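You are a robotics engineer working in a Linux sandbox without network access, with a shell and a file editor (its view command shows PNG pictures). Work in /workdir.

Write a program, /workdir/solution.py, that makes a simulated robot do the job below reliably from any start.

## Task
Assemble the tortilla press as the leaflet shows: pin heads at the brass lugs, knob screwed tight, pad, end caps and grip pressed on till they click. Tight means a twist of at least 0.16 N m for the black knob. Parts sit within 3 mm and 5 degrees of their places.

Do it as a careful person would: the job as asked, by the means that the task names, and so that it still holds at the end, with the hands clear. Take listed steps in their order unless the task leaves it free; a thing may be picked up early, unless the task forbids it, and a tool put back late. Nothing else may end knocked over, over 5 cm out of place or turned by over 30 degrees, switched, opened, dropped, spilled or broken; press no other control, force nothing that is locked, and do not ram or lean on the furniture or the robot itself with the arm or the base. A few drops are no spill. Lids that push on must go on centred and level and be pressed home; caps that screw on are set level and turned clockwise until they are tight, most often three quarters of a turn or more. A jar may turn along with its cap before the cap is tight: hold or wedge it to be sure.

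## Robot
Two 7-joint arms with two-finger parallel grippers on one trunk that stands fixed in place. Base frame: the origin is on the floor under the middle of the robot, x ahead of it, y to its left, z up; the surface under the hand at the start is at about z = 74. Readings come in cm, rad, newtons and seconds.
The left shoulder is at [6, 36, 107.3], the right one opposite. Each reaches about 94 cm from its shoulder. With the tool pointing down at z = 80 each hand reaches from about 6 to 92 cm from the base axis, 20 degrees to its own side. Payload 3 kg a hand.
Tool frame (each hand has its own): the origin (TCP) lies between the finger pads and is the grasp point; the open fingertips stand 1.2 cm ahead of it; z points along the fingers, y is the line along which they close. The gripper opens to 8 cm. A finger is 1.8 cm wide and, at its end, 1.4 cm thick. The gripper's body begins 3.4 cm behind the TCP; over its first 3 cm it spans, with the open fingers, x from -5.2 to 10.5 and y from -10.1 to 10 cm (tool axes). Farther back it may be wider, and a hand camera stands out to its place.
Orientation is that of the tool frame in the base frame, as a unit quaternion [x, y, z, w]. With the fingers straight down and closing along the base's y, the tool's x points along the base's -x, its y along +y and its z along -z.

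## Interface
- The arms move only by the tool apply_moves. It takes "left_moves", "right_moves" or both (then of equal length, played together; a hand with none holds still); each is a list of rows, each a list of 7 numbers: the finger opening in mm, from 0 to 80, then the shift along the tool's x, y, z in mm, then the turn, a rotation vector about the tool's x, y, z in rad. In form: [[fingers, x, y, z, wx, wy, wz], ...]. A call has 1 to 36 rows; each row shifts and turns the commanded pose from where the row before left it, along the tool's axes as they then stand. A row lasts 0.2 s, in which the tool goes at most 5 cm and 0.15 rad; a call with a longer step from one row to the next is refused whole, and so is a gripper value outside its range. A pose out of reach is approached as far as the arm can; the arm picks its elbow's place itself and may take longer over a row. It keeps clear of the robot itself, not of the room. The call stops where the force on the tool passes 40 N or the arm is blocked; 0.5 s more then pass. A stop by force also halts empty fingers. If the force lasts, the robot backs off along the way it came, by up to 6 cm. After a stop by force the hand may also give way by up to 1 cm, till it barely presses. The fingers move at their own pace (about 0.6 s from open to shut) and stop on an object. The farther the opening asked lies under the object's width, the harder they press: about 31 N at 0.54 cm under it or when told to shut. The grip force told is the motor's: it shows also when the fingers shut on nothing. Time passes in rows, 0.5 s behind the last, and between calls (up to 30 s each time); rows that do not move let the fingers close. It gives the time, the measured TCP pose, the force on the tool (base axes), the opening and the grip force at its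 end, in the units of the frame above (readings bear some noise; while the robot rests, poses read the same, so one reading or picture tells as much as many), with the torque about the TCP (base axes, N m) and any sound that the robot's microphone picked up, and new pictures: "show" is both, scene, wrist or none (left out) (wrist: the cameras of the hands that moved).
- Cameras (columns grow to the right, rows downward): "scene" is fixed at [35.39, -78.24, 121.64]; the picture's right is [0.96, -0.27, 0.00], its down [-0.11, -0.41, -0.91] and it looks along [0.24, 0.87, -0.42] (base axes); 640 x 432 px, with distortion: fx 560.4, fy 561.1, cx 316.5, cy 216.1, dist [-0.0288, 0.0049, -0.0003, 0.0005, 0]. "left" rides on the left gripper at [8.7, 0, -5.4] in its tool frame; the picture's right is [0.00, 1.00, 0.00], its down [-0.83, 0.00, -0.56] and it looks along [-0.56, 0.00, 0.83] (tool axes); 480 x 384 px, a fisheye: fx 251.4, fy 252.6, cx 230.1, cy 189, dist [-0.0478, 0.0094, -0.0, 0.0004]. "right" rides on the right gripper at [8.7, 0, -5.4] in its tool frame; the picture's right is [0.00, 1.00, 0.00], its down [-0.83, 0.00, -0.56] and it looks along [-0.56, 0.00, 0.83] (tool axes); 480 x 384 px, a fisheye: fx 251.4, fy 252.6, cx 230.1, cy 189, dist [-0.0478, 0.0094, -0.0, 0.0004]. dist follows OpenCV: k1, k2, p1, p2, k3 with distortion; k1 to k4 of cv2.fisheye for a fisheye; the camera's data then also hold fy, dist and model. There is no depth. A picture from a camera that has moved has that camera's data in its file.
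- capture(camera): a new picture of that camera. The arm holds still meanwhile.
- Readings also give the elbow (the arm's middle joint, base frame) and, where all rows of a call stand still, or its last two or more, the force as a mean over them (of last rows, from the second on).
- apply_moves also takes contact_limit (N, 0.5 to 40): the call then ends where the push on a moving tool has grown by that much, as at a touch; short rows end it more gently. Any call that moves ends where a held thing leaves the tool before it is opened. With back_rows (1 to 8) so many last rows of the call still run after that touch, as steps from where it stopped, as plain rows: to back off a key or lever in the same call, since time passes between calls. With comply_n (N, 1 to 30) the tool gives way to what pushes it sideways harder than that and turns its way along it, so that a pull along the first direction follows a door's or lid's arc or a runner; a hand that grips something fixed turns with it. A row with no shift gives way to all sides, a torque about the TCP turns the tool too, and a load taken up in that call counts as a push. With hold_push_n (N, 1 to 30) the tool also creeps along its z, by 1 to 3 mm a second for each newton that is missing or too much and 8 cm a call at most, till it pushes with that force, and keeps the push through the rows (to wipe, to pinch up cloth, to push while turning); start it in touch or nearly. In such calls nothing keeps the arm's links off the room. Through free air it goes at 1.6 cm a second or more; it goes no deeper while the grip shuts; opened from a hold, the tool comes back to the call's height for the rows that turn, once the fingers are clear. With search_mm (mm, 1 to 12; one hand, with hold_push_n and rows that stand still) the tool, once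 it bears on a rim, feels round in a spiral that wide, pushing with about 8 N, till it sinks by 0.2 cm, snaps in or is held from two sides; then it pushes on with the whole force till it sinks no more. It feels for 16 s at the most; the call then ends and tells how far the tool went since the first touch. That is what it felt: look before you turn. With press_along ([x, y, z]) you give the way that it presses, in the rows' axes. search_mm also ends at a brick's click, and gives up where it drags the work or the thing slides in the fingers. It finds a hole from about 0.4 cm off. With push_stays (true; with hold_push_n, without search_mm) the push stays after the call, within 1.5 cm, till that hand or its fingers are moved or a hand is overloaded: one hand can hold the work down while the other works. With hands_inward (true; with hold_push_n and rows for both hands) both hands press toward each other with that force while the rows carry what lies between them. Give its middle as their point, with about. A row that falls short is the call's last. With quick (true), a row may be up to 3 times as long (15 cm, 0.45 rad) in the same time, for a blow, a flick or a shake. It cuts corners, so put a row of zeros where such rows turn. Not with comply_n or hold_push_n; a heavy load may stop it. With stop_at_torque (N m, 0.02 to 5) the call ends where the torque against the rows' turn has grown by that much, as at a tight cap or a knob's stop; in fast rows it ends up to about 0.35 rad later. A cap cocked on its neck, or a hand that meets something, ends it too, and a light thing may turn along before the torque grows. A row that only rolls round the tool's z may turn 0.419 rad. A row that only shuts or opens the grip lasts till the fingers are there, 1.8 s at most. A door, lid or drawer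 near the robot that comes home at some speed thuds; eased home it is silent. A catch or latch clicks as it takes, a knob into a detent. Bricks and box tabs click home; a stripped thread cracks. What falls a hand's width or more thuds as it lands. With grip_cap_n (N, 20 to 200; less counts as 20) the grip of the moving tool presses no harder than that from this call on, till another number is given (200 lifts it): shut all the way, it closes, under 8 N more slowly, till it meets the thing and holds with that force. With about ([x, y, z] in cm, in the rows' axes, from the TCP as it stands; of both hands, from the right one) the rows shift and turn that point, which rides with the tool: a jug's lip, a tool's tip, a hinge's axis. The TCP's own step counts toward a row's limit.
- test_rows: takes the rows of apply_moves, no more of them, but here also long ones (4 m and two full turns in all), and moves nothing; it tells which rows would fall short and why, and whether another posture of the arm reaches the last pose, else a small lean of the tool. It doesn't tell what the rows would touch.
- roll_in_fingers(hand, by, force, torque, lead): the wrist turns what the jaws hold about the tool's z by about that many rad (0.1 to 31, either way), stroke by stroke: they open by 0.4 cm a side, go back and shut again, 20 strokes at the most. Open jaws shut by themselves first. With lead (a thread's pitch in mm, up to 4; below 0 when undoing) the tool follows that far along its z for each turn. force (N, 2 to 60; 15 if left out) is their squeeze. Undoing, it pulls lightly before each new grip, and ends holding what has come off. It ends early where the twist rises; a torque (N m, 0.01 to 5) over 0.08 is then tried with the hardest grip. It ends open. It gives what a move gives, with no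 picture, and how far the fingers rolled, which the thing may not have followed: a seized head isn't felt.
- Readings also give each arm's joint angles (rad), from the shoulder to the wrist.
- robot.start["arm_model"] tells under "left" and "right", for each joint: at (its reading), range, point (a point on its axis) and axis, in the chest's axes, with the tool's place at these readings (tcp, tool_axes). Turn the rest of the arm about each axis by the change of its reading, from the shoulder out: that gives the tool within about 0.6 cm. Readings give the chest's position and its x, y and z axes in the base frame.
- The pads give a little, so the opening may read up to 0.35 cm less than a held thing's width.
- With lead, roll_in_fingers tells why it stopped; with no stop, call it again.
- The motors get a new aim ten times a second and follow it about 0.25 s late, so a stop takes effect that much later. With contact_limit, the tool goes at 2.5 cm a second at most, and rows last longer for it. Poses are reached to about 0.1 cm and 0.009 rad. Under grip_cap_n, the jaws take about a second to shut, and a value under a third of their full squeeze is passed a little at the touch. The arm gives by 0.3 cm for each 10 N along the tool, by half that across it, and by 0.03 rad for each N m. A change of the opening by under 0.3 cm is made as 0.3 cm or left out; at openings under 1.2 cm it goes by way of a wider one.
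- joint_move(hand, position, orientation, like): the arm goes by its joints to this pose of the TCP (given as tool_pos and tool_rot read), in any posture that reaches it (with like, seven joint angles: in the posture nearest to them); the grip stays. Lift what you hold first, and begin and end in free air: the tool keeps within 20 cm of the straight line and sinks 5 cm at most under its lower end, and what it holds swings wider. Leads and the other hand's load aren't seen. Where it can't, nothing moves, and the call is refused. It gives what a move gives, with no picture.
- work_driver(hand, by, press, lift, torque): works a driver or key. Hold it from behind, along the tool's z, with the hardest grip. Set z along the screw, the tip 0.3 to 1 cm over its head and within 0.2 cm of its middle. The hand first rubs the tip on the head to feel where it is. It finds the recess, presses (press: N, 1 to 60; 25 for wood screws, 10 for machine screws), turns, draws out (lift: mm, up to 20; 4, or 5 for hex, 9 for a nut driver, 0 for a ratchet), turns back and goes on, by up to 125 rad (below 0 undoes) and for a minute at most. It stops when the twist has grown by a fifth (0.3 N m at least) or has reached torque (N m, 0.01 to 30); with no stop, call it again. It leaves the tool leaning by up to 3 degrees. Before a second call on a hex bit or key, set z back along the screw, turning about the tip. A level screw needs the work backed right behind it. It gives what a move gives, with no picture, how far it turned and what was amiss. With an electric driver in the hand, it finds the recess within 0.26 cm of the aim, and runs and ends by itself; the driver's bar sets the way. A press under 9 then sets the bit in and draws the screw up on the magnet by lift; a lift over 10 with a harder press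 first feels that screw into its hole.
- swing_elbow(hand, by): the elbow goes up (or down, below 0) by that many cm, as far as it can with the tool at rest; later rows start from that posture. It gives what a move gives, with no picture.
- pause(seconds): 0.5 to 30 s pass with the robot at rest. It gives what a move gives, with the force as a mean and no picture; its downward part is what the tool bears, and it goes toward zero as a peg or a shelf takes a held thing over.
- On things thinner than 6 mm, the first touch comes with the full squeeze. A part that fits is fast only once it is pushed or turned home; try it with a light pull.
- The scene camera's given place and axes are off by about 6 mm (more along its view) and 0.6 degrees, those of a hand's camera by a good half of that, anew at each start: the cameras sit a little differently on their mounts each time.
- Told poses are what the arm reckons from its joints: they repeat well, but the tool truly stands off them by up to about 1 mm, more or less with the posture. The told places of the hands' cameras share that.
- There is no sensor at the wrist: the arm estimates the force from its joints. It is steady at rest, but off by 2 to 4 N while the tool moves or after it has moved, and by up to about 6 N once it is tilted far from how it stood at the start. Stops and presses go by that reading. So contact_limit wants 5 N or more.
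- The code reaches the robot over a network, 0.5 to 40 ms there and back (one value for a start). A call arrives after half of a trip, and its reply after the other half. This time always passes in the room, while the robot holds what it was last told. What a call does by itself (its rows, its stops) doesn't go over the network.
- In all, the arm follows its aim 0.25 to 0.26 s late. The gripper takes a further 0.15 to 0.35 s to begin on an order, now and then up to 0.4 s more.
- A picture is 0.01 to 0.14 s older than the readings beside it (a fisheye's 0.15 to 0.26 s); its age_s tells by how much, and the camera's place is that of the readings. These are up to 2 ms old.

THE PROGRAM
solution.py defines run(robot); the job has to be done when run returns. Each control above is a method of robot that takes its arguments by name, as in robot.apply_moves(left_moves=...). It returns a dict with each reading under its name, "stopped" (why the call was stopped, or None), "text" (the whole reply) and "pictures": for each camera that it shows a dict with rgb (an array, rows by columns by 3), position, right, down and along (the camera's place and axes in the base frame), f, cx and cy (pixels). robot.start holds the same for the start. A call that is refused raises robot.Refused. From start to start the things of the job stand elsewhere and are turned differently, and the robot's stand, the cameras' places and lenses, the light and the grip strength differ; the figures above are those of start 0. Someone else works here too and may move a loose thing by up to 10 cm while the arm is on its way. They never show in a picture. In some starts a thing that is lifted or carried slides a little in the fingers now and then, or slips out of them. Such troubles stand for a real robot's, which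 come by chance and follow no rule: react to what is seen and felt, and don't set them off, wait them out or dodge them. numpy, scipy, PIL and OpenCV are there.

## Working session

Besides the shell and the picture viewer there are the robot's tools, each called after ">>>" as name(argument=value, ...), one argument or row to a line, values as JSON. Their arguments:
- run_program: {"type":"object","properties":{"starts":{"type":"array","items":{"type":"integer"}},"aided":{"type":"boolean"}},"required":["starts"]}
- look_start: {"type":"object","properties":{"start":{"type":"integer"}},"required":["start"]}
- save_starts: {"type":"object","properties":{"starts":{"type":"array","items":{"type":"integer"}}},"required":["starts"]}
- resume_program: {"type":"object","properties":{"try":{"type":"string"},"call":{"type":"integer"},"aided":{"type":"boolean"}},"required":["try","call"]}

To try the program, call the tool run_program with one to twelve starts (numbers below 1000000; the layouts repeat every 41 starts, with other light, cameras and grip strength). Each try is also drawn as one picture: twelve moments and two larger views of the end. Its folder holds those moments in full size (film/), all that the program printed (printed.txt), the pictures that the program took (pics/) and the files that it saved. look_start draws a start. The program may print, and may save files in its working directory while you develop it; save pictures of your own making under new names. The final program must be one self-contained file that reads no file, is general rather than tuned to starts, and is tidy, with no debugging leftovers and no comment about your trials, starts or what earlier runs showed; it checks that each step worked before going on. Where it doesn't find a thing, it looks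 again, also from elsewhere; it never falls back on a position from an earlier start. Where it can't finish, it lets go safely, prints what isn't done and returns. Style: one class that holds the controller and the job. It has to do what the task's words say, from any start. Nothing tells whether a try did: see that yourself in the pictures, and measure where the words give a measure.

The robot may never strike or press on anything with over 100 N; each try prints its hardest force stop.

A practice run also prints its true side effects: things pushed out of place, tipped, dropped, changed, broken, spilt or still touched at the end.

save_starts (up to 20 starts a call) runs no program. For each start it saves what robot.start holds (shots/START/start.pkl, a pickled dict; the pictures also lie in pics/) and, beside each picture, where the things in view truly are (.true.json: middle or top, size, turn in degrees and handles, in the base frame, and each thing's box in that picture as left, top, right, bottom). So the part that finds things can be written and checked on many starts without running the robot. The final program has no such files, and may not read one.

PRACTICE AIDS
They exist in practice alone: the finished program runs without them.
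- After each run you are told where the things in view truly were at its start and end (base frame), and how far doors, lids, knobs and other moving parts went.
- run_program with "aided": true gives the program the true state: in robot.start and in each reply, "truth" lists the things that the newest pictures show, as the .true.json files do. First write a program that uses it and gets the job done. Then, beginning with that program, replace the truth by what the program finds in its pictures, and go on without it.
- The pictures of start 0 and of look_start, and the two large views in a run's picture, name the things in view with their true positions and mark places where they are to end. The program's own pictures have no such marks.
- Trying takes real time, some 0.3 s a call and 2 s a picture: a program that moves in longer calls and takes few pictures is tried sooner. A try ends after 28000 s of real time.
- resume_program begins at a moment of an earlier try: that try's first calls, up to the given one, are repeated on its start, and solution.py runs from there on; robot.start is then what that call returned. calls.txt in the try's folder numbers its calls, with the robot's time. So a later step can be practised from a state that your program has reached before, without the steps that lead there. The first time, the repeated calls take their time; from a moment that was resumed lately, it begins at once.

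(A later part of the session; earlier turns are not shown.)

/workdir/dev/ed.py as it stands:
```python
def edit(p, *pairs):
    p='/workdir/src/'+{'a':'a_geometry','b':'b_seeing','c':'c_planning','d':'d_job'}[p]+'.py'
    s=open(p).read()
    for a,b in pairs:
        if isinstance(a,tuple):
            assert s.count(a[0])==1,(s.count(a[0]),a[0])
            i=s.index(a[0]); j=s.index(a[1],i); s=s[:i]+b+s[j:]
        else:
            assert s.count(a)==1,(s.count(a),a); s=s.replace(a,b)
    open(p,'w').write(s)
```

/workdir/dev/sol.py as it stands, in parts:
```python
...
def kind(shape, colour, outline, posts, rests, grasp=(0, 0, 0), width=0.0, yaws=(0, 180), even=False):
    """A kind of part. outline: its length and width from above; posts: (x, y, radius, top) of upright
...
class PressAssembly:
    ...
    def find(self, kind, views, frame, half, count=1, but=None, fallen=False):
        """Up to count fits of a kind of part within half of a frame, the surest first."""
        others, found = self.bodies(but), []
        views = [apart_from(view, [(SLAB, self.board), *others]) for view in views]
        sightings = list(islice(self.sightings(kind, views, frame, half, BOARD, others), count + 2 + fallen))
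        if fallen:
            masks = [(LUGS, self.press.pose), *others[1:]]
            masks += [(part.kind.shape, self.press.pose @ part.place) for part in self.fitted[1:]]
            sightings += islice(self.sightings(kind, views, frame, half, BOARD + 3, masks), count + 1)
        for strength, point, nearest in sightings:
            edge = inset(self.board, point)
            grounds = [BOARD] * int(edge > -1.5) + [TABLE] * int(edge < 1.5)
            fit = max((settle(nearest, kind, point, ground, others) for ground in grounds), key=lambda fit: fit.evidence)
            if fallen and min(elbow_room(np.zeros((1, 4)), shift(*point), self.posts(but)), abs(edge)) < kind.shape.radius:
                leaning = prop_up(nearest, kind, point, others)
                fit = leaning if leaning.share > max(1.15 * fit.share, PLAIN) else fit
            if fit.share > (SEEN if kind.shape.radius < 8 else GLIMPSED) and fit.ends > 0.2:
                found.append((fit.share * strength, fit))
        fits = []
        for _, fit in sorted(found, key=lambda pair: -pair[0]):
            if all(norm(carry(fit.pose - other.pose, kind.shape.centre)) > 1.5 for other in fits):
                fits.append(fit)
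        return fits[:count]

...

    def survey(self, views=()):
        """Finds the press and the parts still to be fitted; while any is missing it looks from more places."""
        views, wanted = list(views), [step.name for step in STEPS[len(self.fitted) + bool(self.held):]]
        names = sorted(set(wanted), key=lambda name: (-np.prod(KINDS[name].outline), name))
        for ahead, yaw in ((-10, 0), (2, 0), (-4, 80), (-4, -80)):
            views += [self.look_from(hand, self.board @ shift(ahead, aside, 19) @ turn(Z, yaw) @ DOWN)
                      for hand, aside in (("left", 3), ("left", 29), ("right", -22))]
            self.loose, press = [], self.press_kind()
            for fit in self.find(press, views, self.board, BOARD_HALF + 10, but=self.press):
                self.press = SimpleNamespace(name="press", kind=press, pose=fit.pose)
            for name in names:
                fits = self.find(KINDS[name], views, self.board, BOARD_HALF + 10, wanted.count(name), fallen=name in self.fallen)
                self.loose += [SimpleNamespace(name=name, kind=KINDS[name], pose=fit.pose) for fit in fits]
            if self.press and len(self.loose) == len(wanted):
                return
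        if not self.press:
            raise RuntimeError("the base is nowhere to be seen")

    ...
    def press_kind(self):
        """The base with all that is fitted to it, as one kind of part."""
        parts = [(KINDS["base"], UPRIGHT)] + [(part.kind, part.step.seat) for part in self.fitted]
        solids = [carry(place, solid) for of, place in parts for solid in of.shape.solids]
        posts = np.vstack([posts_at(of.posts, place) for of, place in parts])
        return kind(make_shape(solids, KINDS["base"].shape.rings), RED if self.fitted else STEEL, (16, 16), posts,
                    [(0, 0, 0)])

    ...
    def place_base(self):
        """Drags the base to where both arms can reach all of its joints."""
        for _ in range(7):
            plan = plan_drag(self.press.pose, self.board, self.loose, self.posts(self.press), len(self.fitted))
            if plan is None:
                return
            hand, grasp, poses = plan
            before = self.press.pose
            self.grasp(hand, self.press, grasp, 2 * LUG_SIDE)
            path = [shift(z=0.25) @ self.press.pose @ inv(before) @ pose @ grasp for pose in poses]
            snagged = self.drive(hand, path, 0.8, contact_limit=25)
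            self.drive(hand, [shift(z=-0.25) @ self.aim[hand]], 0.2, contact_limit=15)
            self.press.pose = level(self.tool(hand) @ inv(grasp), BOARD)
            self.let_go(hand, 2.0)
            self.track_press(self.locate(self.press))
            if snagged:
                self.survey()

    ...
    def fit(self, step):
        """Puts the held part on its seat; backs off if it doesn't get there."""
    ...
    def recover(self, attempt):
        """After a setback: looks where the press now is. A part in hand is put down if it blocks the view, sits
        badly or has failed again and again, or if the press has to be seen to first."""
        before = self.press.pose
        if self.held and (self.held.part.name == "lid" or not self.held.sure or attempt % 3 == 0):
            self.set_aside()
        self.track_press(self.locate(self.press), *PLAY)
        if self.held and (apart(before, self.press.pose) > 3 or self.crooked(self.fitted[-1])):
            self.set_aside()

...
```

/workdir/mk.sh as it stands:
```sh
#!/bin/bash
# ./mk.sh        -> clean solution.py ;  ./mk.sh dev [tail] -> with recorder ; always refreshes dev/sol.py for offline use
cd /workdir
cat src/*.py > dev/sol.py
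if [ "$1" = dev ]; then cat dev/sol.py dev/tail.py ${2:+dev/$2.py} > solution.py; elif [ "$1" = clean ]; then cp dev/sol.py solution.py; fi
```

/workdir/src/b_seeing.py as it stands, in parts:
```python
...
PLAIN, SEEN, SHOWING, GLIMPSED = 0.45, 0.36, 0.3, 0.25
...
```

```bash
cat /tmp/bash_jobs.1000/13a55ccd7a81/stdout | tail -n +10 | cut -c1-160; cat /tmp/bash_jobs.1000/13a55ccd7a81/stderr
```

```text
134 ok of 146
off 036_start12 pin v171 share 0.59 ev 67 rest 1 err [-0.29  0.15 -1.63] dyaw -61.0 tilt 64 (old 0.58)
off 036_start12 pin v173 share 0.61 ev 120 rest 0 err [-0.05  0.13 -0.23] dyaw 117.6 tilt 64 (old 0.52)
FALSE 036_start12 grip v234 share 0.38 at [49.95 -8.   75.3   0.23] (old 0.43)
FALSE 036_start12 grip v242 share 0.57 at [50.13 -7.9  75.3   0.21] (old 0.65)
FALSE 036_start12 grip v254 share 0.48 at [50.12 -8.46 75.3   0.24] (old 0.65)
FALSE 036_start18 pin v25 share 0.51 at [34.51  3.77 76.66  0.46] (old 0.50)
FALSE 036_start18 pad v87 share 0.69 at [36.71 27.2  75.8   0.56] (old 0.71)
FALSE 036_start19 pad v94 share 0.38 at [84.9  11.55 76.9   0.33] (old 0.46)
FALSE 036_start19 pad v114 share 0.41 at [81.47 10.29 76.55  0.29] (old 0.41)
miss 036_start23 cap v37 (old None) [(array([ 64.2, -16.4,  76.2]), 90)]
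miss 036_start23 pin v115 (old 0.38) [(array([ 50.8, -10. ,  79.1]), 90)]
FALSE 036_start23 grip v208 share 0.49 at [53.48  1.39 77.25  0.3 ] (old 0.45)

real	12m19.398s
user	21m38.167s
sys	0m1.136s
```

```bash
cd /workdir && ./py - <<'EOF'
from ed import edit
edit('d',
('''    def survey(self, views=()):
        """Finds the press and the parts still to be fitted; while any is missing it looks from more places."""
''','''    def survey(self, views=(), thorough=False):
        """Finds the press and the parts still to be fitted; while any is missing it looks from more places."""
'''),
("""            self.loose, press = [], self.press_kind()
""","""            if thorough and yaw >= 0:
                continue
            self.loose, press = [], self.press_kind()
"""),
("""        badly or has failed again and again, or if the press has to be seen to first.\"\"\"
""","""        badly or has failed again and again, or if the press has to be seen to first. One that can't be got hold of
        may have been mistaken, so all is searched anew.\"\"\"
"""),
("""        before = self.press.pose
        if self.held and (self.held.part.name""","""        before = self.press.pose
        if not self.held and attempt % 4 == 3:
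            self.survey(thorough=True)
        if self.held and (self.held.part.name"""),
("if fit.share > (SEEN if kind.shape.radius < 8 else GLIMPSED) and fit.ends > 0.2:","if fit.share > (SEEN if kind.shape.radius < 8 else GLIMPSED) and fit.ends > 0.2:"))
EOF
./mk.sh dev; cat dev/t_survey.py; cat dev/t5.py | head -40
```

```text
# first survey round on recorded views
from ut import *
from multiprocessing import Pool
def one(d):
    vs=V(d,1,2,3,4,5); j=job_of(vs[4]); j.press=None; j.fitted=[]; j.loose=[]; it=iter(vs[2:]); T={}
    for v in vs:
        for t in v.truth: T[t['name'],round(t['centre'][0]),round(t['centre'][1])]=t
    j.look_from=lambda h,t: next(it); t0=time.time()
    try: j.survey(vs[:2]); r=''
    except StopIteration: r='MORE'
    bad=[]
    for p in [j.press]+j.loose:
        e,dy,t=err('base' if p.name=='press' else p.name,p.pose,list(T.values()))
        if e is None or norm(e[:2])>.6 or (abs(e[2])>.15 and p.name!='press') or (p.name in('press','lid','lever','pin') and abs(dy)>5): bad.append((p.name,e,dy))
    return '%s %s n%d %.0fs %s'%(d,r,len(j.loose),time.time()-t0,bad) if r or bad else '%.0f'%(time.time()-t0)
with Pool(2) as p: print(' '.join(r+('\n' if len(r)>3 else '') for r in p.map(one,[d.split('/')[-1] for d in sorted(glob.glob('/workdir/runs/'+sys.argv[1]))])))
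# planner with creep and noise
from ut import *
rng=np.random.default_rng(int(sys.argv[3]))
def steps(press,board,loose):
    w=list(loose); d=''
    own=np.vstack([KINDS["base"].posts] + [posts_at(st.kind.posts, st.seat) for st in STEPS if st.way[Z]])
    for st in STEPS:
        part=next(p for p in w if p.name==st.name); w=[o for o in w if o is not part]
        take=taking(st.kind,part.pose,board,own,press); seat=seating(st,press,board); pr=pairing(st.kind,take,seat)
        d+=' '+('.' if pr.min()<10 else ('rel' if take.min()+seat.min()<10 else 'BAD%s(%.0f,%.0f)'%(st.name,take.min(),seat.min())))
    return d
for s in eval(sys.argv[1]):
  out=[]
  for rep in range(int(sys.argv[2])):
    board,press,loose=true_world(s)
    press=press@shift(*rng.normal(0,.2,2))@turn(Z,rng.normal(0,.5))
    posts=np.vstack([posts_at(p.kind.posts,p.pose) for p in loose]); seq=''; tr=''
    for k in range(7):
        p=plan_drag(press,board,loose,posts,0)
        if p is None: break
        pull=sum(abs(heading(inv(a)@b))<1 and (inv(a)@b)[0,3] for a,b in zip(p[2],p[2][1:]))
        press=p[2][-1]@shift(-pull*rng.uniform(0,.2))@shift(*rng.normal(0,.4,2))@turn(Z,rng.normal(0,2)); seq+='T' if p[1][0,3]>0 else 'S'
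        tr+=' %s(%.0f,%.0f,%.0f)e%.0f'%(seq[-1],*press[:2,3],heading(press),job_effort(press,board,loose,0))
    e=job_effort(press,board,loose,0); out.append('%s %.1f'%(seq,e))
    if e>10: print('  BAD',s,tr,steps(press,board,loose),'room %.1f'%elbow_room(KINDS['base'].posts,press,posts),'inset',inset(board,carry(press,[(-LUG,0,0),(LUG,0,0)])))
  print(s,out,flush=True)
```

```bash
cd /workdir && sed -i "s/(p.name in('press','lid','lever','pin') and abs(dy)>5)/(p.name in('press','lid','lever') and abs(dy)>5) or (p.name=='pin' and abs((dy+90)%180-90)>5)/" dev/t_survey.py && time ./py dev/t_survey.py "035_start1[0-6]" | cut -c1-260
```

```text
20 23 24 19 035_start16 MORE n8 18s []

real	1m1.452s
user	1m45.718s
sys	0m0.278s
```

```bash
cd /workdir && grep -n "^ *find" runs/035_start16/log.txt | head -20 | cut -c1-170; (nice ./py dev/t5.py "range(41)" 1 5 > /tmp/t5.out 2>&1; nice ./py dev/t_find.py knob,pad,cap,pin,grip,lever,lid "035*" > /tmp/tf.out 2>&1) > /dev/null 2>&1 &
echo started
```

```text
5: find press v005 | share 0.60 at [55.24 -2.71 75.4 ] h -83 up 1.00 err [-0.06  0.19  0.  ] dyaw 0.5 tilt 0
6: find lid v005 | share 0.43 at [58.68 24.43 75.4 ] h 23 up 1.00 err [-0.13  0.15 -0.  ] dyaw 0.5 tilt 0
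7: find lever v005 | share 0.57 at [ 52.23 -43.41  76.2 ] h 1 up 1.00 err [-0.07 -0.01 -0.  ] dyaw 0.3 tilt 90
8: find grip v005 | share 0.59 at [ 58.82 -36.3   76.7 ] h 1 up 1.00 err [-0.06 -0.1  -0.  ] dyaw 0.2 tilt 90
9: find knob v005 | share 0.65 at [41.06 28.43 75.4 ] h 100 up 1.00 err [-0.14  0.03 -0.02] dyaw -68.5 tilt 0
10: find pad v005 | share 0.60 at [33.51  1.65 75.4 ] h 158 up 1.00 err [-0.09  0.05 -0.  ] dyaw 1.4 tilt 0
11: find pin v005 | share 0.45 at [ 38.94 -31.84  77.  ] h 91 up 1.00 err [ 0.02 -0.11  0.  ] dyaw 179.6 tilt 90 | share 0.42 at [ 45.41 -31.72  77.  ] h 90 up 1.00 err [
12: find cap v005 | share 0.54 at [ 54.19 -23.02  76.2 ] h -81 up 1.00 err [-0.1  -0.14 -0.  ] dyaw 99.4 tilt 90 | share 0.52 at [ 60.3  -28.36  76.2 ] h -81 up 1.00 err 
18:  find lid v007 | share 0.54 at [58.77 24.32 75.4 ] h 23 up 1.00 err [-0.03  0.03 -0.  ] dyaw 0.7 tilt 0
48:  find pin v014 | share 0.48 at [ 38.93 -31.76  77.  ] h 91 up 1.00 err [ 0.01 -0.03  0.  ] dyaw 179.6 tilt 90
88:  find cap v022 | share 0.58 at [ 54.32 -22.93  76.2 ] h -85 up 1.00 err [ 0.02 -0.05 -0.  ] dyaw 95.4 tilt 90
136:  find pad v033 | share 0.77 at [33.56  1.67 75.4 ] h 158 up 1.00 err [-0.04  0.07  0.  ] dyaw 1.1 tilt 0
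181:  find knob v043 | share 0.64 at [41.17 28.45 75.4 ] h 180 up 1.00 err [-0.03  0.05 -0.02] dyaw 11.6 tilt 0
249:  find lever v056 | share 0.51 at [ 52.32 -43.29  76.2 ] h 1 up 1.00 err [ 0.02  0.11 -0.  ] dyaw 0.1 tilt 90
443:  find pin v093 | share 0.53 at [ 45.43 -31.62  77.  ] h 90 up 1.00 err [0.01 0.01 0.  ] dyaw 179.3 tilt 90
493:  find cap v101 | share 0.55 at [ 60.46 -28.28  76.2 ] h -84 up 1.00 err [-0.04  0.   -0.  ] dyaw 95.9 tilt 90
544:  find grip v112 | share 0.60 at [ 58.86 -36.22  76.7 ] h 2 up 1.00 err [-0.03 -0.02 -0.  ] dyaw 1.2 tilt 90
558:  find grip v116 | share 0.59 at [ 49.15 -20.03  76.7 ] h 4 up 1.00 err [-0.03 -0.03 -0.  ] dyaw 0.5 tilt 90
started
```

>>> run_program(
  starts=[24,25,26,28,29,30,31,32,34,37,39,40],
  aided=true,
)

```text
start 24: the program ran to its end; ended at 1219 s after 560 calls; force stops 0; side effects: none; picture: runs/037_start24/film.png
truly, at the start (base frame, cm): press base middle [66.4, 12.2, 79.3], turned 40.0 degrees; press lid middle [64.0, 40.9, 76.9], turned 95.0 degrees; press lever middle [61.1, -26.2, 76.2], turned -90.0 degrees; steel pin middle [47.9, -12.0, 77.0], turned -180.0 degrees; steel pin middle [54.4, -12.0, 77.0], turned -180.0 degrees; white pad middle [44.0, 23.4, 76.3], turned -15.0 degrees; black knob middle [42.8, 44.2, 76.8], turned -156.0 degrees; wooden grip middle [67.8, -19.2, 76.7], turned -90.0 degrees; black end cap middle [63.5, -5.8, 76.2], turned 89.0 degrees; black end cap middle [69.5, -11.3, 76.2], turned 89.0 degrees; bamboo prep board middle [60.4, 9.3, 75.5], turned -90.0 degrees
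truly, at the end (base frame, cm): press base middle [50.7, 7.1, 79.3], turned -35.0 degrees; press lid middle [49.8, 5.9, 79.3], turned -35.0 degrees; press lever middle [50.8, 7.1, 82.0], turned -35.0 degrees; steel pin middle [44.7, -1.4, 79.1], turned -125.0 degrees; steel pin middle [56.6, 15.7, 81.9], turned -125.0 degrees; white pad middle [50.4, 6.7, 80.2], turned -34.0 degrees; black knob middle [53.8, 2.5, 80.0], turned 164.0 degrees; wooden grip middle [44.1, -2.5, 81.9], turned -35.0 degrees; black end cap middle [42.2, 0.3, 79.1], turned -125.0 degrees; black end cap middle [54.2, 17.5, 81.9], turned -128.0 degrees; bamboo prep board middle [60.3, 9.2, 75.5], turned -90.0 degrees
The press is assembled.
setbacks: []

start 25: the program ran to its end; ended at 1211 s after 602 calls; force stops 0; side effects: none; picture: runs/037_start25/film.png
truly, at the start (base frame, cm): press base middle [66.8, 6.1, 79.3], turned -90.0 degrees; press lid middle [73.7, 32.2, 76.9], turned -63.0 degrees; press lever middle [65.2, -29.4, 76.2], turned -90.0 degrees; steel pin middle [52.2, -15.2, 77.0], turned 180.0 degrees; steel pin middle [58.7, -15.2, 77.0], turned 180.0 degrees; white pad middle [50.7, 26.9, 76.3], turned -77.0 degrees; black knob middle [57.1, 36.6, 76.8], turned -114.0 degrees; wooden grip middle [72.0, -22.5, 76.7], turned -90.0 degrees; black end cap middle [67.7, -9.1, 76.2], turned 89.0 degrees; black end cap middle [73.7, -14.6, 76.2], turned 89.0 degrees; bamboo prep board middle [64.8, 6.1, 75.5], turned -90.0 degrees
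truly, at the end (base frame, cm): press base middle [58.6, 1.9, 79.3], turned -60.0 degrees; press lid middle [57.4, 1.2, 79.3], turned -60.0 degrees; press lever middle [58.6, 2.0, 82.0], turned -60.0 degrees; steel pin middle [49.5, -3.2, 79.1], turned -150.0 degrees; steel pin middle [67.6, 7.2, 81.9], turned -150.0 degrees; white pad middle [58.2, 1.7, 80.2], turned 120.0 degrees; black knob middle [59.5, -3.5, 80.0], turned 180.0 degrees; wooden grip middle [48.5, -3.8, 81.9], turned -60.0 degrees; black end cap middle [48.0, -0.5, 79.1], turned 30.0 degrees; black end cap middle [66.1, 9.9, 81.9], turned -151.0 degrees
The press is assembled.
setbacks: ["the fingers didn't close on the part"]

start 26: the program ran to its end; ended at 1680 s after 791 calls; force stops 0; side effects: none; picture: runs/037_start26/film.png
truly, at the start (base frame, cm): press base middle [64.5, 1.8, 79.3], turned 87.0 degrees; press lid middle [68.1, 28.0, 76.9], turned -79.0 degrees; press lever middle [62.1, -31.0, 76.2], turned -91.0 degrees; steel pin middle [49.3, -16.5, 77.0], turned 179.0 degrees; steel pin middle [55.8, -16.6, 77.0], turned 179.0 degrees; white pad middle [48.1, 16.9, 76.3], turned -81.0 degrees; black knob middle [54.2, 42.5, 76.8], turned -102.0 degrees; wooden grip middle [69.0, -24.1, 76.7], turned -91.0 degrees; black end cap middle [65.0, -10.7, 76.2], turned 88.0 degrees; black end cap middle [70.9, -16.3, 76.2], turned 88.0 degrees; bamboo prep board middle [62.3, 4.5, 75.5], turned -91.0 degrees
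truly, at the end (base frame, cm): press base middle [55.6, 4.5, 79.3], turned 132.0 degrees; press lid middle [56.8, 5.6, 79.3], turned 131.0 degrees; press lever middle [55.6, 4.4, 81.9], turned 132.0 degrees; steel pin middle [63.5, 11.4, 79.1], turned 42.0 degrees; steel pin middle [47.8, -2.5, 81.9], turned 42.0 degrees; white pad middle [56.1, 4.9, 80.2], turned -48.0 degrees; black knob middle [53.8, 9.8, 80.0], turned -175.0 degrees; wooden grip middle [64.3, 12.2, 81.9], turned 132.0 degrees; black end cap middle [65.5, 9.1, 79.1], turned 42.0 degrees; black end cap middle [49.9, -4.8, 81.9], turned 42.0 degrees
The press is assembled.
setbacks: ["the cap isn't on its seat", 'the cap has shifted in the fingers', "the pad didn't go home", 'a part slipped out of the fingers', 'a part slipped out of the fingers']

start 28: the program ran to its end; ended at 1151 s after 551 calls; force stops 0; side effects: none; picture: runs/037_start28/film.png
truly, at the start (base frame, cm): press base middle [63.8, 0.4, 79.3], turned -92.0 degrees; press lid middle [67.8, 26.8, 76.9], turned -120.0 degrees; press lever middle [61.0, -35.0, 76.2], turned -92.0 degrees; steel pin middle [48.5, -20.3, 77.0], turned 178.0 degrees; steel pin middle [54.9, -20.5, 77.0], turned 178.0 degrees; white pad middle [48.5, 8.3, 76.3], turned 24.0 degrees; black knob middle [46.7, 38.5, 76.8], turned 121.0 degrees; wooden grip middle [68.0, -28.3, 76.7], turned -92.0 degrees; black end cap middle [64.3, -14.7, 76.2], turned 87.0 degrees; black end cap middle [70.0, -20.5, 76.2], turned 87.0 degrees; bamboo prep board middle [61.8, 0.5, 75.5], turned -92.0 degrees
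truly, at the end (base frame, cm): press base middle [57.2, -2.0, 79.3], turned -62.0 degrees; press lid middle [55.8, -2.7, 79.3], turned -62.0 degrees; press lever middle [57.2, -1.9, 82.0], turned -62.0 degrees; steel pin middle [47.9, -6.8, 79.1], turned -152.0 degrees; steel pin middle [66.4, 3.0, 81.9], turned -152.0 degrees; white pad middle [56.7, -2.2, 80.2], turned -61.0 degrees; black knob middle [57.8, -7.5, 80.0], turned 42.0 degrees; wooden grip middle [46.9, -7.5, 81.9], turned -62.0 degrees; black end cap middle [46.5, -4.1, 79.1], turned -152.0 degrees; black end cap middle [64.9, 5.7, 81.9], turned -158.0 degrees
The press is assembled.
setbacks: []

start 29: the program ran to its end; ended at 1450 s after 717 calls; force stops 0; side effects: none; picture: runs/037_start29/film.png
truly, at the start (base frame, cm): press base middle [55.5, -0.1, 79.3], turned 102.0 degrees; press lid middle [67.5, 24.5, 76.9], turned 60.0 degrees; press lever middle [60.9, -34.9, 76.2], turned -90.0 degrees; steel pin middle [47.7, -20.7, 77.0], turned -180.0 degrees; steel pin middle [54.2, -20.6, 77.0], turned -180.0 degrees; white pad middle [43.5, 17.0, 76.3], turned 116.0 degrees; black knob middle [42.8, 41.3, 76.8], turned 104.0 degrees; wooden grip middle [67.6, -27.8, 76.7], turned -90.0 degrees; black end cap middle [63.3, -14.4, 76.2], turned 91.0 degrees; black end cap middle [69.3, -19.9, 76.2], turned 91.0 degrees; bamboo prep board middle [60.2, 0.6, 75.5], turned -90.0 degrees
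truly, at the end (base frame, cm): press base middle [52.1, -5.7, 79.3], turned 132.0 degrees; press lid middle [53.3, -4.6, 79.3], turned 132.0 degrees; press lever middle [52.1, -5.7, 82.0], turned 133.0 degrees; steel pin middle [59.9, 1.3, 79.1], turned 42.0 degrees; steel pin middle [44.4, -12.8, 81.9], turned 42.0 degrees; white pad middle [52.5, -5.3, 80.2], turned 132.0 degrees; black knob middle [50.2, -0.4, 80.0], turned 44.0 degrees; wooden grip middle [60.6, 2.2, 81.9], turned 133.0 degrees; black end cap middle [61.9, -1.0, 79.1], turned 42.0 degrees; black end cap middle [46.5, -15.0, 81.9], turned -133.0 degrees
The press is assembled.
setbacks: ["the fingers didn't close on the part"]

start 30: the program ran to its end; ended at 1584 s after 804 calls; force stops 0; side effects: none; picture: runs/037_start30/film.png
truly, at the start (base frame, cm): press base middle [52.7, 6.7, 79.3], turned 94.0 degrees; press lid middle [63.4, 37.0, 76.9], turned -13.0 degrees; press lever middle [57.5, -29.6, 76.2], turned -89.0 degrees; steel pin middle [44.1, -15.6, 77.0], turned -179.0 degrees; steel pin middle [50.6, -15.5, 77.0], turned -179.0 degrees; white pad middle [40.8, 19.7, 76.3], turned 118.0 degrees; black knob middle [41.8, 44.5, 76.8], turned 99.0 degrees; wooden grip middle [64.1, -22.5, 76.7], turned -89.0 degrees; black end cap middle [59.5, -9.2, 76.2], turned 91.0 degrees; black end cap middle [65.6, -14.5, 76.2], turned 91.0 degrees; bamboo prep board middle [56.2, 5.9, 75.5], turned -89.0 degrees
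truly, at the end (base frame, cm): press base middle [50.5, 2.5, 79.3], turned 127.0 degrees; press lid middle [51.8, 3.4, 79.3], turned 127.0 degrees; press lever middle [50.7, 2.6, 82.0], turned 127.0 degrees; steel pin middle [58.9, 8.7, 79.1], turned 37.0 degrees; steel pin middle [42.3, -3.9, 81.9], turned 38.0 degrees; white pad middle [51.0, 2.8, 80.2], turned 128.0 degrees; black knob middle [49.1, 7.9, 80.0], turned 29.0 degrees; wooden grip middle [59.9, 9.7, 81.9], turned 127.0 degrees; black end cap middle [60.7, 6.4, 79.1], turned 37.0 degrees; black end cap middle [44.2, -6.3, 81.9], turned 31.0 degrees
The press is assembled.
setbacks: ['the fingers met something on the way down']

start 31: the program ran to its end; ended at 2645 s after 1390 calls; force stops 0; side effects: none; picture: runs/037_start31/film.png
truly, at the start (base frame, cm): press base middle [67.7, -5.7, 79.3], turned -90.0 degrees; press lid middle [69.8, 17.3, 76.9], turned -20.0 degrees; press lever middle [66.2, -41.2, 76.2], turned -90.0 degrees; steel pin middle [53.1, -26.9, 77.0], turned -180.0 degrees; steel pin middle [59.6, -26.9, 77.0], turned -180.0 degrees; white pad middle [50.3, 12.8, 76.3], turned -90.0 degrees; black knob middle [54.7, 30.5, 76.8], turned -164.0 degrees; wooden grip middle [73.0, -34.2, 76.7], turned -90.0 degrees; black end cap middle [68.7, -20.8, 76.2], turned 89.0 degrees; black end cap middle [74.7, -26.3, 76.2], turned 89.0 degrees; bamboo prep board middle [65.7, -5.7, 75.5], turned -90.0 degrees; leaflet middle [99.3, -8.0, 87.3], turned -89.0 degrees
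truly, at the end (base frame, cm): press base middle [59.8, -8.5, 79.3], turned -60.0 degrees; press lid middle [58.5, -9.3, 79.3], turned -60.0 degrees; press lever middle [59.8, -8.5, 81.9], turned -60.0 degrees; steel pin middle [50.7, -13.7, 79.1], turned -150.0 degrees; steel pin middle [68.8, -3.2, 81.9], turned -150.0 degrees; white pad middle [59.3, -8.8, 80.2], turned 119.0 degrees; black knob middle [60.7, -14.0, 80.0], turned 167.0 degrees; wooden grip middle [49.8, -14.4, 81.9], turned -60.0 degrees; black end cap middle [49.2, -11.1, 79.1], turned 30.0 degrees; black end cap middle [67.3, -0.6, 81.9], turned 32.0 degrees
The press is assembled.
setbacks: ["the fingers didn't close on the part", 'the cap keeps missing its pin', 'the cap keeps missing its pin']

start 32: the program ran to its end; ended at 1550 s after 760 calls; force stops 0; side effects: none; picture: runs/037_start32/film.png
truly, at the start (base frame, cm): press base middle [59.4, -4.7, 79.3], turned 86.0 degrees; press lid middle [52.5, 28.7, 76.9], turned -23.0 degrees; press lever middle [51.0, -38.5, 76.2], turned -90.0 degrees; steel pin middle [37.9, -24.3, 77.0], turned -180.0 degrees; steel pin middle [44.4, -24.3, 77.0], turned -180.0 degrees; white pad middle [35.6, 6.8, 76.3], turned -23.0 degrees; black knob middle [34.8, 33.6, 76.8], turned -171.0 degrees; wooden grip middle [57.7, -31.5, 76.7], turned -90.0 degrees; black end cap middle [53.5, -18.1, 76.2], turned 89.0 degrees; black end cap middle [59.5, -23.6, 76.2], turned 89.0 degrees; bamboo prep board middle [50.5, -3.0, 75.5], turned -90.0 degrees; leaflet middle [83.9, 0.4, 87.3], turned -89.0 degrees
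truly, at the end (base frame, cm): press base middle [49.5, 4.7, 79.3], turned 145.0 degrees; press lid middle [50.4, 6.0, 79.3], turned 145.0 degrees; press lever middle [49.6, 4.9, 82.0], turned 145.0 degrees; steel pin middle [55.5, 13.2, 79.1], turned 54.0 degrees; steel pin middle [43.6, -3.8, 81.9], turned 55.0 degrees; white pad middle [49.8, 5.1, 80.2], turned -35.0 degrees; black knob middle [46.4, 9.3, 80.0], turned 88.0 degrees; wooden grip middle [56.3, 14.4, 81.9], turned 145.0 degrees; black end cap middle [58.0, 11.5, 79.1], turned 54.0 degrees; black end cap middle [46.1, -5.5, 81.9], turned 54.0 degrees
The press is assembled.
setbacks: ['the left arm was held up', 'the left arm was held up']

start 34: the program ran to its end; ended at 2451 s after 1171 calls; force stops 0; side effects: tp cap0 on the floor; picture: runs/037_start34/film.png
truly, at the start (base frame, cm): press base middle [54.1, 10.7, 79.3], turned -77.0 degrees; press lid middle [57.0, 40.5, 76.9], turned -86.0 degrees; press lever middle [57.3, -23.9, 76.2], turned -91.0 degrees; steel pin middle [44.4, -9.4, 77.0], turned 179.0 degrees; steel pin middle [50.9, -9.5, 77.0], turned 179.0 degrees; white pad middle [40.8, 25.3, 76.3], turned 55.0 degrees; black knob middle [41.2, 36.8, 76.8], turned -171.0 degrees; wooden grip middle [64.1, -17.0, 76.7], turned -91.0 degrees; black end cap middle [60.1, -3.5, 76.2], turned 90.0 degrees; black end cap middle [66.0, -9.1, 76.2], turned 90.0 degrees; leaflet middle [87.2, 17.9, 87.3], turned -89.0 degrees; bamboo prep board middle [57.3, 11.6, 75.5], turned -91.0 degrees
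truly, at the end (base frame, cm): press base middle [48.2, 12.5, 79.3], turned -49.0 degrees; press lid middle [47.1, 11.4, 79.3], turned -49.0 degrees; press lever middle [48.2, 12.5, 82.0], turned -48.0 degrees; steel pin middle [40.3, 5.7, 79.1], turned -139.0 degrees; steel pin middle [56.0, 19.5, 81.9], turned -139.0 degrees; white pad middle [47.8, 12.1, 80.2], turned -50.0 degrees; black knob middle [50.1, 7.2, 80.0], turned -123.0 degrees; wooden grip middle [64.1, -17.0, 76.7], turned -91.0 degrees; black end cap middle [18.9, -25.0, 0.9], turned 109.0 degrees; black end cap middle [38.3, 7.9, 79.1], turned -139.0 degrees; bamboo prep board middle [57.3, 11.6, 75.5], turned -91.0 degrees
Stopped, as the cap had to be searched for. Not done: cap, grip.
setbacks: ["the cap isn't on its seat", "the cap isn't on its seat", 'the cap had to be searched for', 'the robot refused a move', 'the robot refused a move', "the press isn't where it was", 'the cap had to be searched for', 'the cap had to be searched for', 'the cap had to be searched for', 'the cap is nowhere to be seen', 'the cap had to be searched for', 'the cap had to be searched for', 'the cap had to be searched for']

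start 37: the program ran to its end; ended at 1205 s after 589 calls; force stops 0; side effects: none; picture: runs/037_start37/film.png
truly, at the start (base frame, cm): press base middle [61.0, 6.7, 79.3], turned 100.0 degrees; press lid middle [63.7, 35.4, 76.9], turned 131.0 degrees; press lever middle [55.7, -32.7, 76.2], turned -91.0 degrees; steel pin middle [42.9, -18.3, 77.0], turned 179.0 degrees; steel pin middle [49.4, -18.4, 77.0], turned 179.0 degrees; white pad middle [44.4, 8.0, 76.3], turned 116.0 degrees; black knob middle [41.0, 28.3, 76.8], turned 31.0 degrees; wooden grip middle [62.6, -25.8, 76.7], turned -91.0 degrees; black end cap middle [58.5, -12.4, 76.2], turned 88.0 degrees; black end cap middle [64.4, -18.0, 76.2], turned 88.0 degrees; bamboo prep board middle [55.8, 2.8, 75.5], turned -91.0 degrees; leaflet middle [92.4, 2.2, 87.3], turned -98.0 degrees
truly, at the end (base frame, cm): press base middle [58.3, 13.1, 79.3], turned 144.0 degrees; press lid middle [59.2, 14.4, 79.3], turned 144.0 degrees; press lever middle [58.3, 13.1, 82.0], turned 144.0 degrees; steel pin middle [64.5, 21.5, 79.1], turned -126.0 degrees; steel pin middle [52.2, 4.6, 81.9], turned 54.0 degrees; white pad middle [58.6, 13.6, 80.2], turned 143.0 degrees; black knob middle [55.3, 17.9, 80.0], turned 83.0 degrees; wooden grip middle [65.2, 22.5, 81.9], turned 144.0 degrees; black end cap middle [67.0, 19.7, 79.1], turned 54.0 degrees; black end cap middle [54.6, 2.8, 81.9], turned 51.0 degrees
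The press is assembled.
setbacks: []

start 39: the program ran to its end; ended at 1210 s after 570 calls; force stops 0; side effects: none; picture: runs/037_start39/film.png
truly, at the start (base frame, cm): press base middle [62.2, 5.5, 79.3], turned -96.0 degrees; press lid middle [64.8, 37.0, 76.9], turned 5.0 degrees; press lever middle [68.0, -26.9, 76.2], turned -90.0 degrees; steel pin middle [54.8, -12.7, 77.0], turned -180.0 degrees; steel pin middle [61.3, -12.7, 77.0], turned -180.0 degrees; white pad middle [51.4, 23.6, 76.3], turned 18.0 degrees; black knob middle [50.9, 35.9, 76.8], turned -173.0 degrees; wooden grip middle [74.7, -19.9, 76.7], turned -90.0 degrees; black end cap middle [70.4, -6.5, 76.2], turned 91.0 degrees; black end cap middle [76.4, -12.0, 76.2], turned 91.0 degrees; bamboo prep board middle [67.3, 8.6, 75.5], turned -90.0 degrees
truly, at the end (base frame, cm): press base middle [60.7, 9.2, 79.3], turned -127.0 degrees; press lid middle [59.5, 10.1, 79.3], turned -127.0 degrees; press lever middle [60.7, 9.2, 82.0], turned -127.0 degrees; steel pin middle [52.4, 15.5, 79.1], turned 144.0 degrees; steel pin middle [69.1, 2.9, 81.9], turned 143.0 degrees; white pad middle [60.3, 9.5, 80.2], turned 54.0 degrees; black knob middle [55.9, 6.3, 80.0], turned 163.0 degrees; wooden grip middle [51.4, 16.2, 81.9], turned -127.0 degrees; black end cap middle [54.2, 17.9, 79.1], turned 143.0 degrees; black end cap middle [70.9, 5.3, 81.9], turned -37.0 degrees
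The press is assembled.
setbacks: []

start 40: the program ran to its end; ended at 1311 s after 635 calls; force stops 0; side effects: none; picture: runs/037_start40/film.png
truly, at the start (base frame, cm): press base middle [70.4, 15.3, 79.3], turned -178.0 degrees; press lid middle [70.6, 43.6, 76.9], turned 30.0 degrees; press lever middle [67.3, -22.0, 76.2], turned -90.0 degrees; steel pin middle [54.2, -7.8, 77.0], turned -180.0 degrees; steel pin middle [60.7, -7.8, 77.0], turned -180.0 degrees; white pad middle [50.9, 22.2, 76.3], turned -68.0 degrees; black knob middle [48.8, 39.2, 76.8], turned -49.0 degrees; wooden grip middle [74.0, -15.0, 76.7], turned -90.0 degrees; black end cap middle [69.7, -1.6, 76.2], turned 90.0 degrees; black end cap middle [75.7, -7.1, 76.2], turned 90.0 degrees; bamboo prep board middle [66.6, 13.5, 75.5], turned -90.0 degrees
truly, at the end (base frame, cm): press base middle [62.8, 12.6, 79.3], turned 153.0 degrees; press lid middle [63.5, 14.1, 79.3], turned 153.0 degrees; press lever middle [62.8, 12.6, 82.0], turned 153.0 degrees; steel pin middle [67.6, 21.9, 79.1], turned 63.0 degrees; steel pin middle [58.2, 3.2, 81.9], turned 63.0 degrees; white pad middle [63.0, 13.2, 80.2], turned 154.0 degrees; black knob middle [59.1, 16.9, 80.0], turned -53.0 degrees; wooden grip middle [68.0, 23.0, 81.9], turned 153.0 degrees; black end cap middle [70.3, 20.5, 79.1], turned 63.0 degrees; black end cap middle [60.8, 1.9, 81.9], turned 63.0 degrees
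The press is assembled.
setbacks: []
```

```bash
cd /workdir; cp -r src src_037; cat /tmp/t5.out | tr '\n' ';' | cut -c1-1500; echo; cat /tmp/tf.out | cut -c1-170; ./lg 037_34 | grep -n "do_step\|SETBACK" | head -30
```

```text
0 ['TS 3.0'];1 ['TTTT 2.2'];2 ['TS 4.8'];3 ['S 3.2'];4 ['SST 5.2'];5 ['TTT 3.7'];6 ['ST 2.7'];7 [' 1.7'];8 ['ST 3.0'];9 ['SSS 1.7'];10 ['SS 1.9'];11 ['T 3.1'];12 ['S 2.5'];13 ['T 2.7'];14 ['SSS 2.6'];15 ['T 4.3'];16 ['T 2.8'];17 ['SS 1.6'];18 ['S 1.0'];19 ['T 1.5'];20 ['TTTS 5.8'];21 ['S 3.6'];22 ['TTTS 2.7'];23 ['T 1.8'];24 ['S 1.5'];25 ['SSS 1.7'];26 ['S 2.6'];27 ['T 1.1'];28 ['SST 2.4'];29 [' 4.8'];30 ['T 2.0'];31 ['SS 1.3'];32 ['TT 3.3'];33 ['TS 2.6'];34 ['T 1.6'];35 ['SS 1.7'];36 ['S 7.0'];37 ['S 2.0'];38 ['TS 1.4'];39 ['SS 6.5'];40 ['T 3.1'];

143 ok of 144
035_start11 pin v70 none (old None)
10:> do_step 0 lid @16
43:> do_step 1 pin @74
75:> do_step 2 cap @120
100: !! SETBACK the cap isn't on its seat
106:> do_step 2 cap @174
143: !! SETBACK the cap isn't on its seat
149:> do_step 2 cap @253
161: !! SETBACK the cap had to be searched for
175:> do_step 2 cap @369
224:> do_step 3 pad @447
259:> do_step 4 knob @504
298:> do_step 5 lever @570
308: !! SETBACK the robot refused a move
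316:> do_step 5 lever @603
318: !! SETBACK the robot refused a move
324: !! SETBACK the press isn't where it was
325:> do_step 5 lever @611
342:> do_step 6 pin @634
375:> do_step 7 cap @680
386: !! SETBACK the cap had to be searched for
393:> do_step 7 cap @726
409: !! SETBACK the cap had to be searched for
416:> do_step 7 cap @812
427: !! SETBACK the cap had to be searched for
438:> do_step 7 cap @928
452: !! SETBACK the cap is nowhere to be seen
459:> do_step 7 cap @1006
480: !! SETBACK the cap had to be searched for
487:> do_step 7 cap @1112
494: !! SETBACK the cap had to be searched for
```

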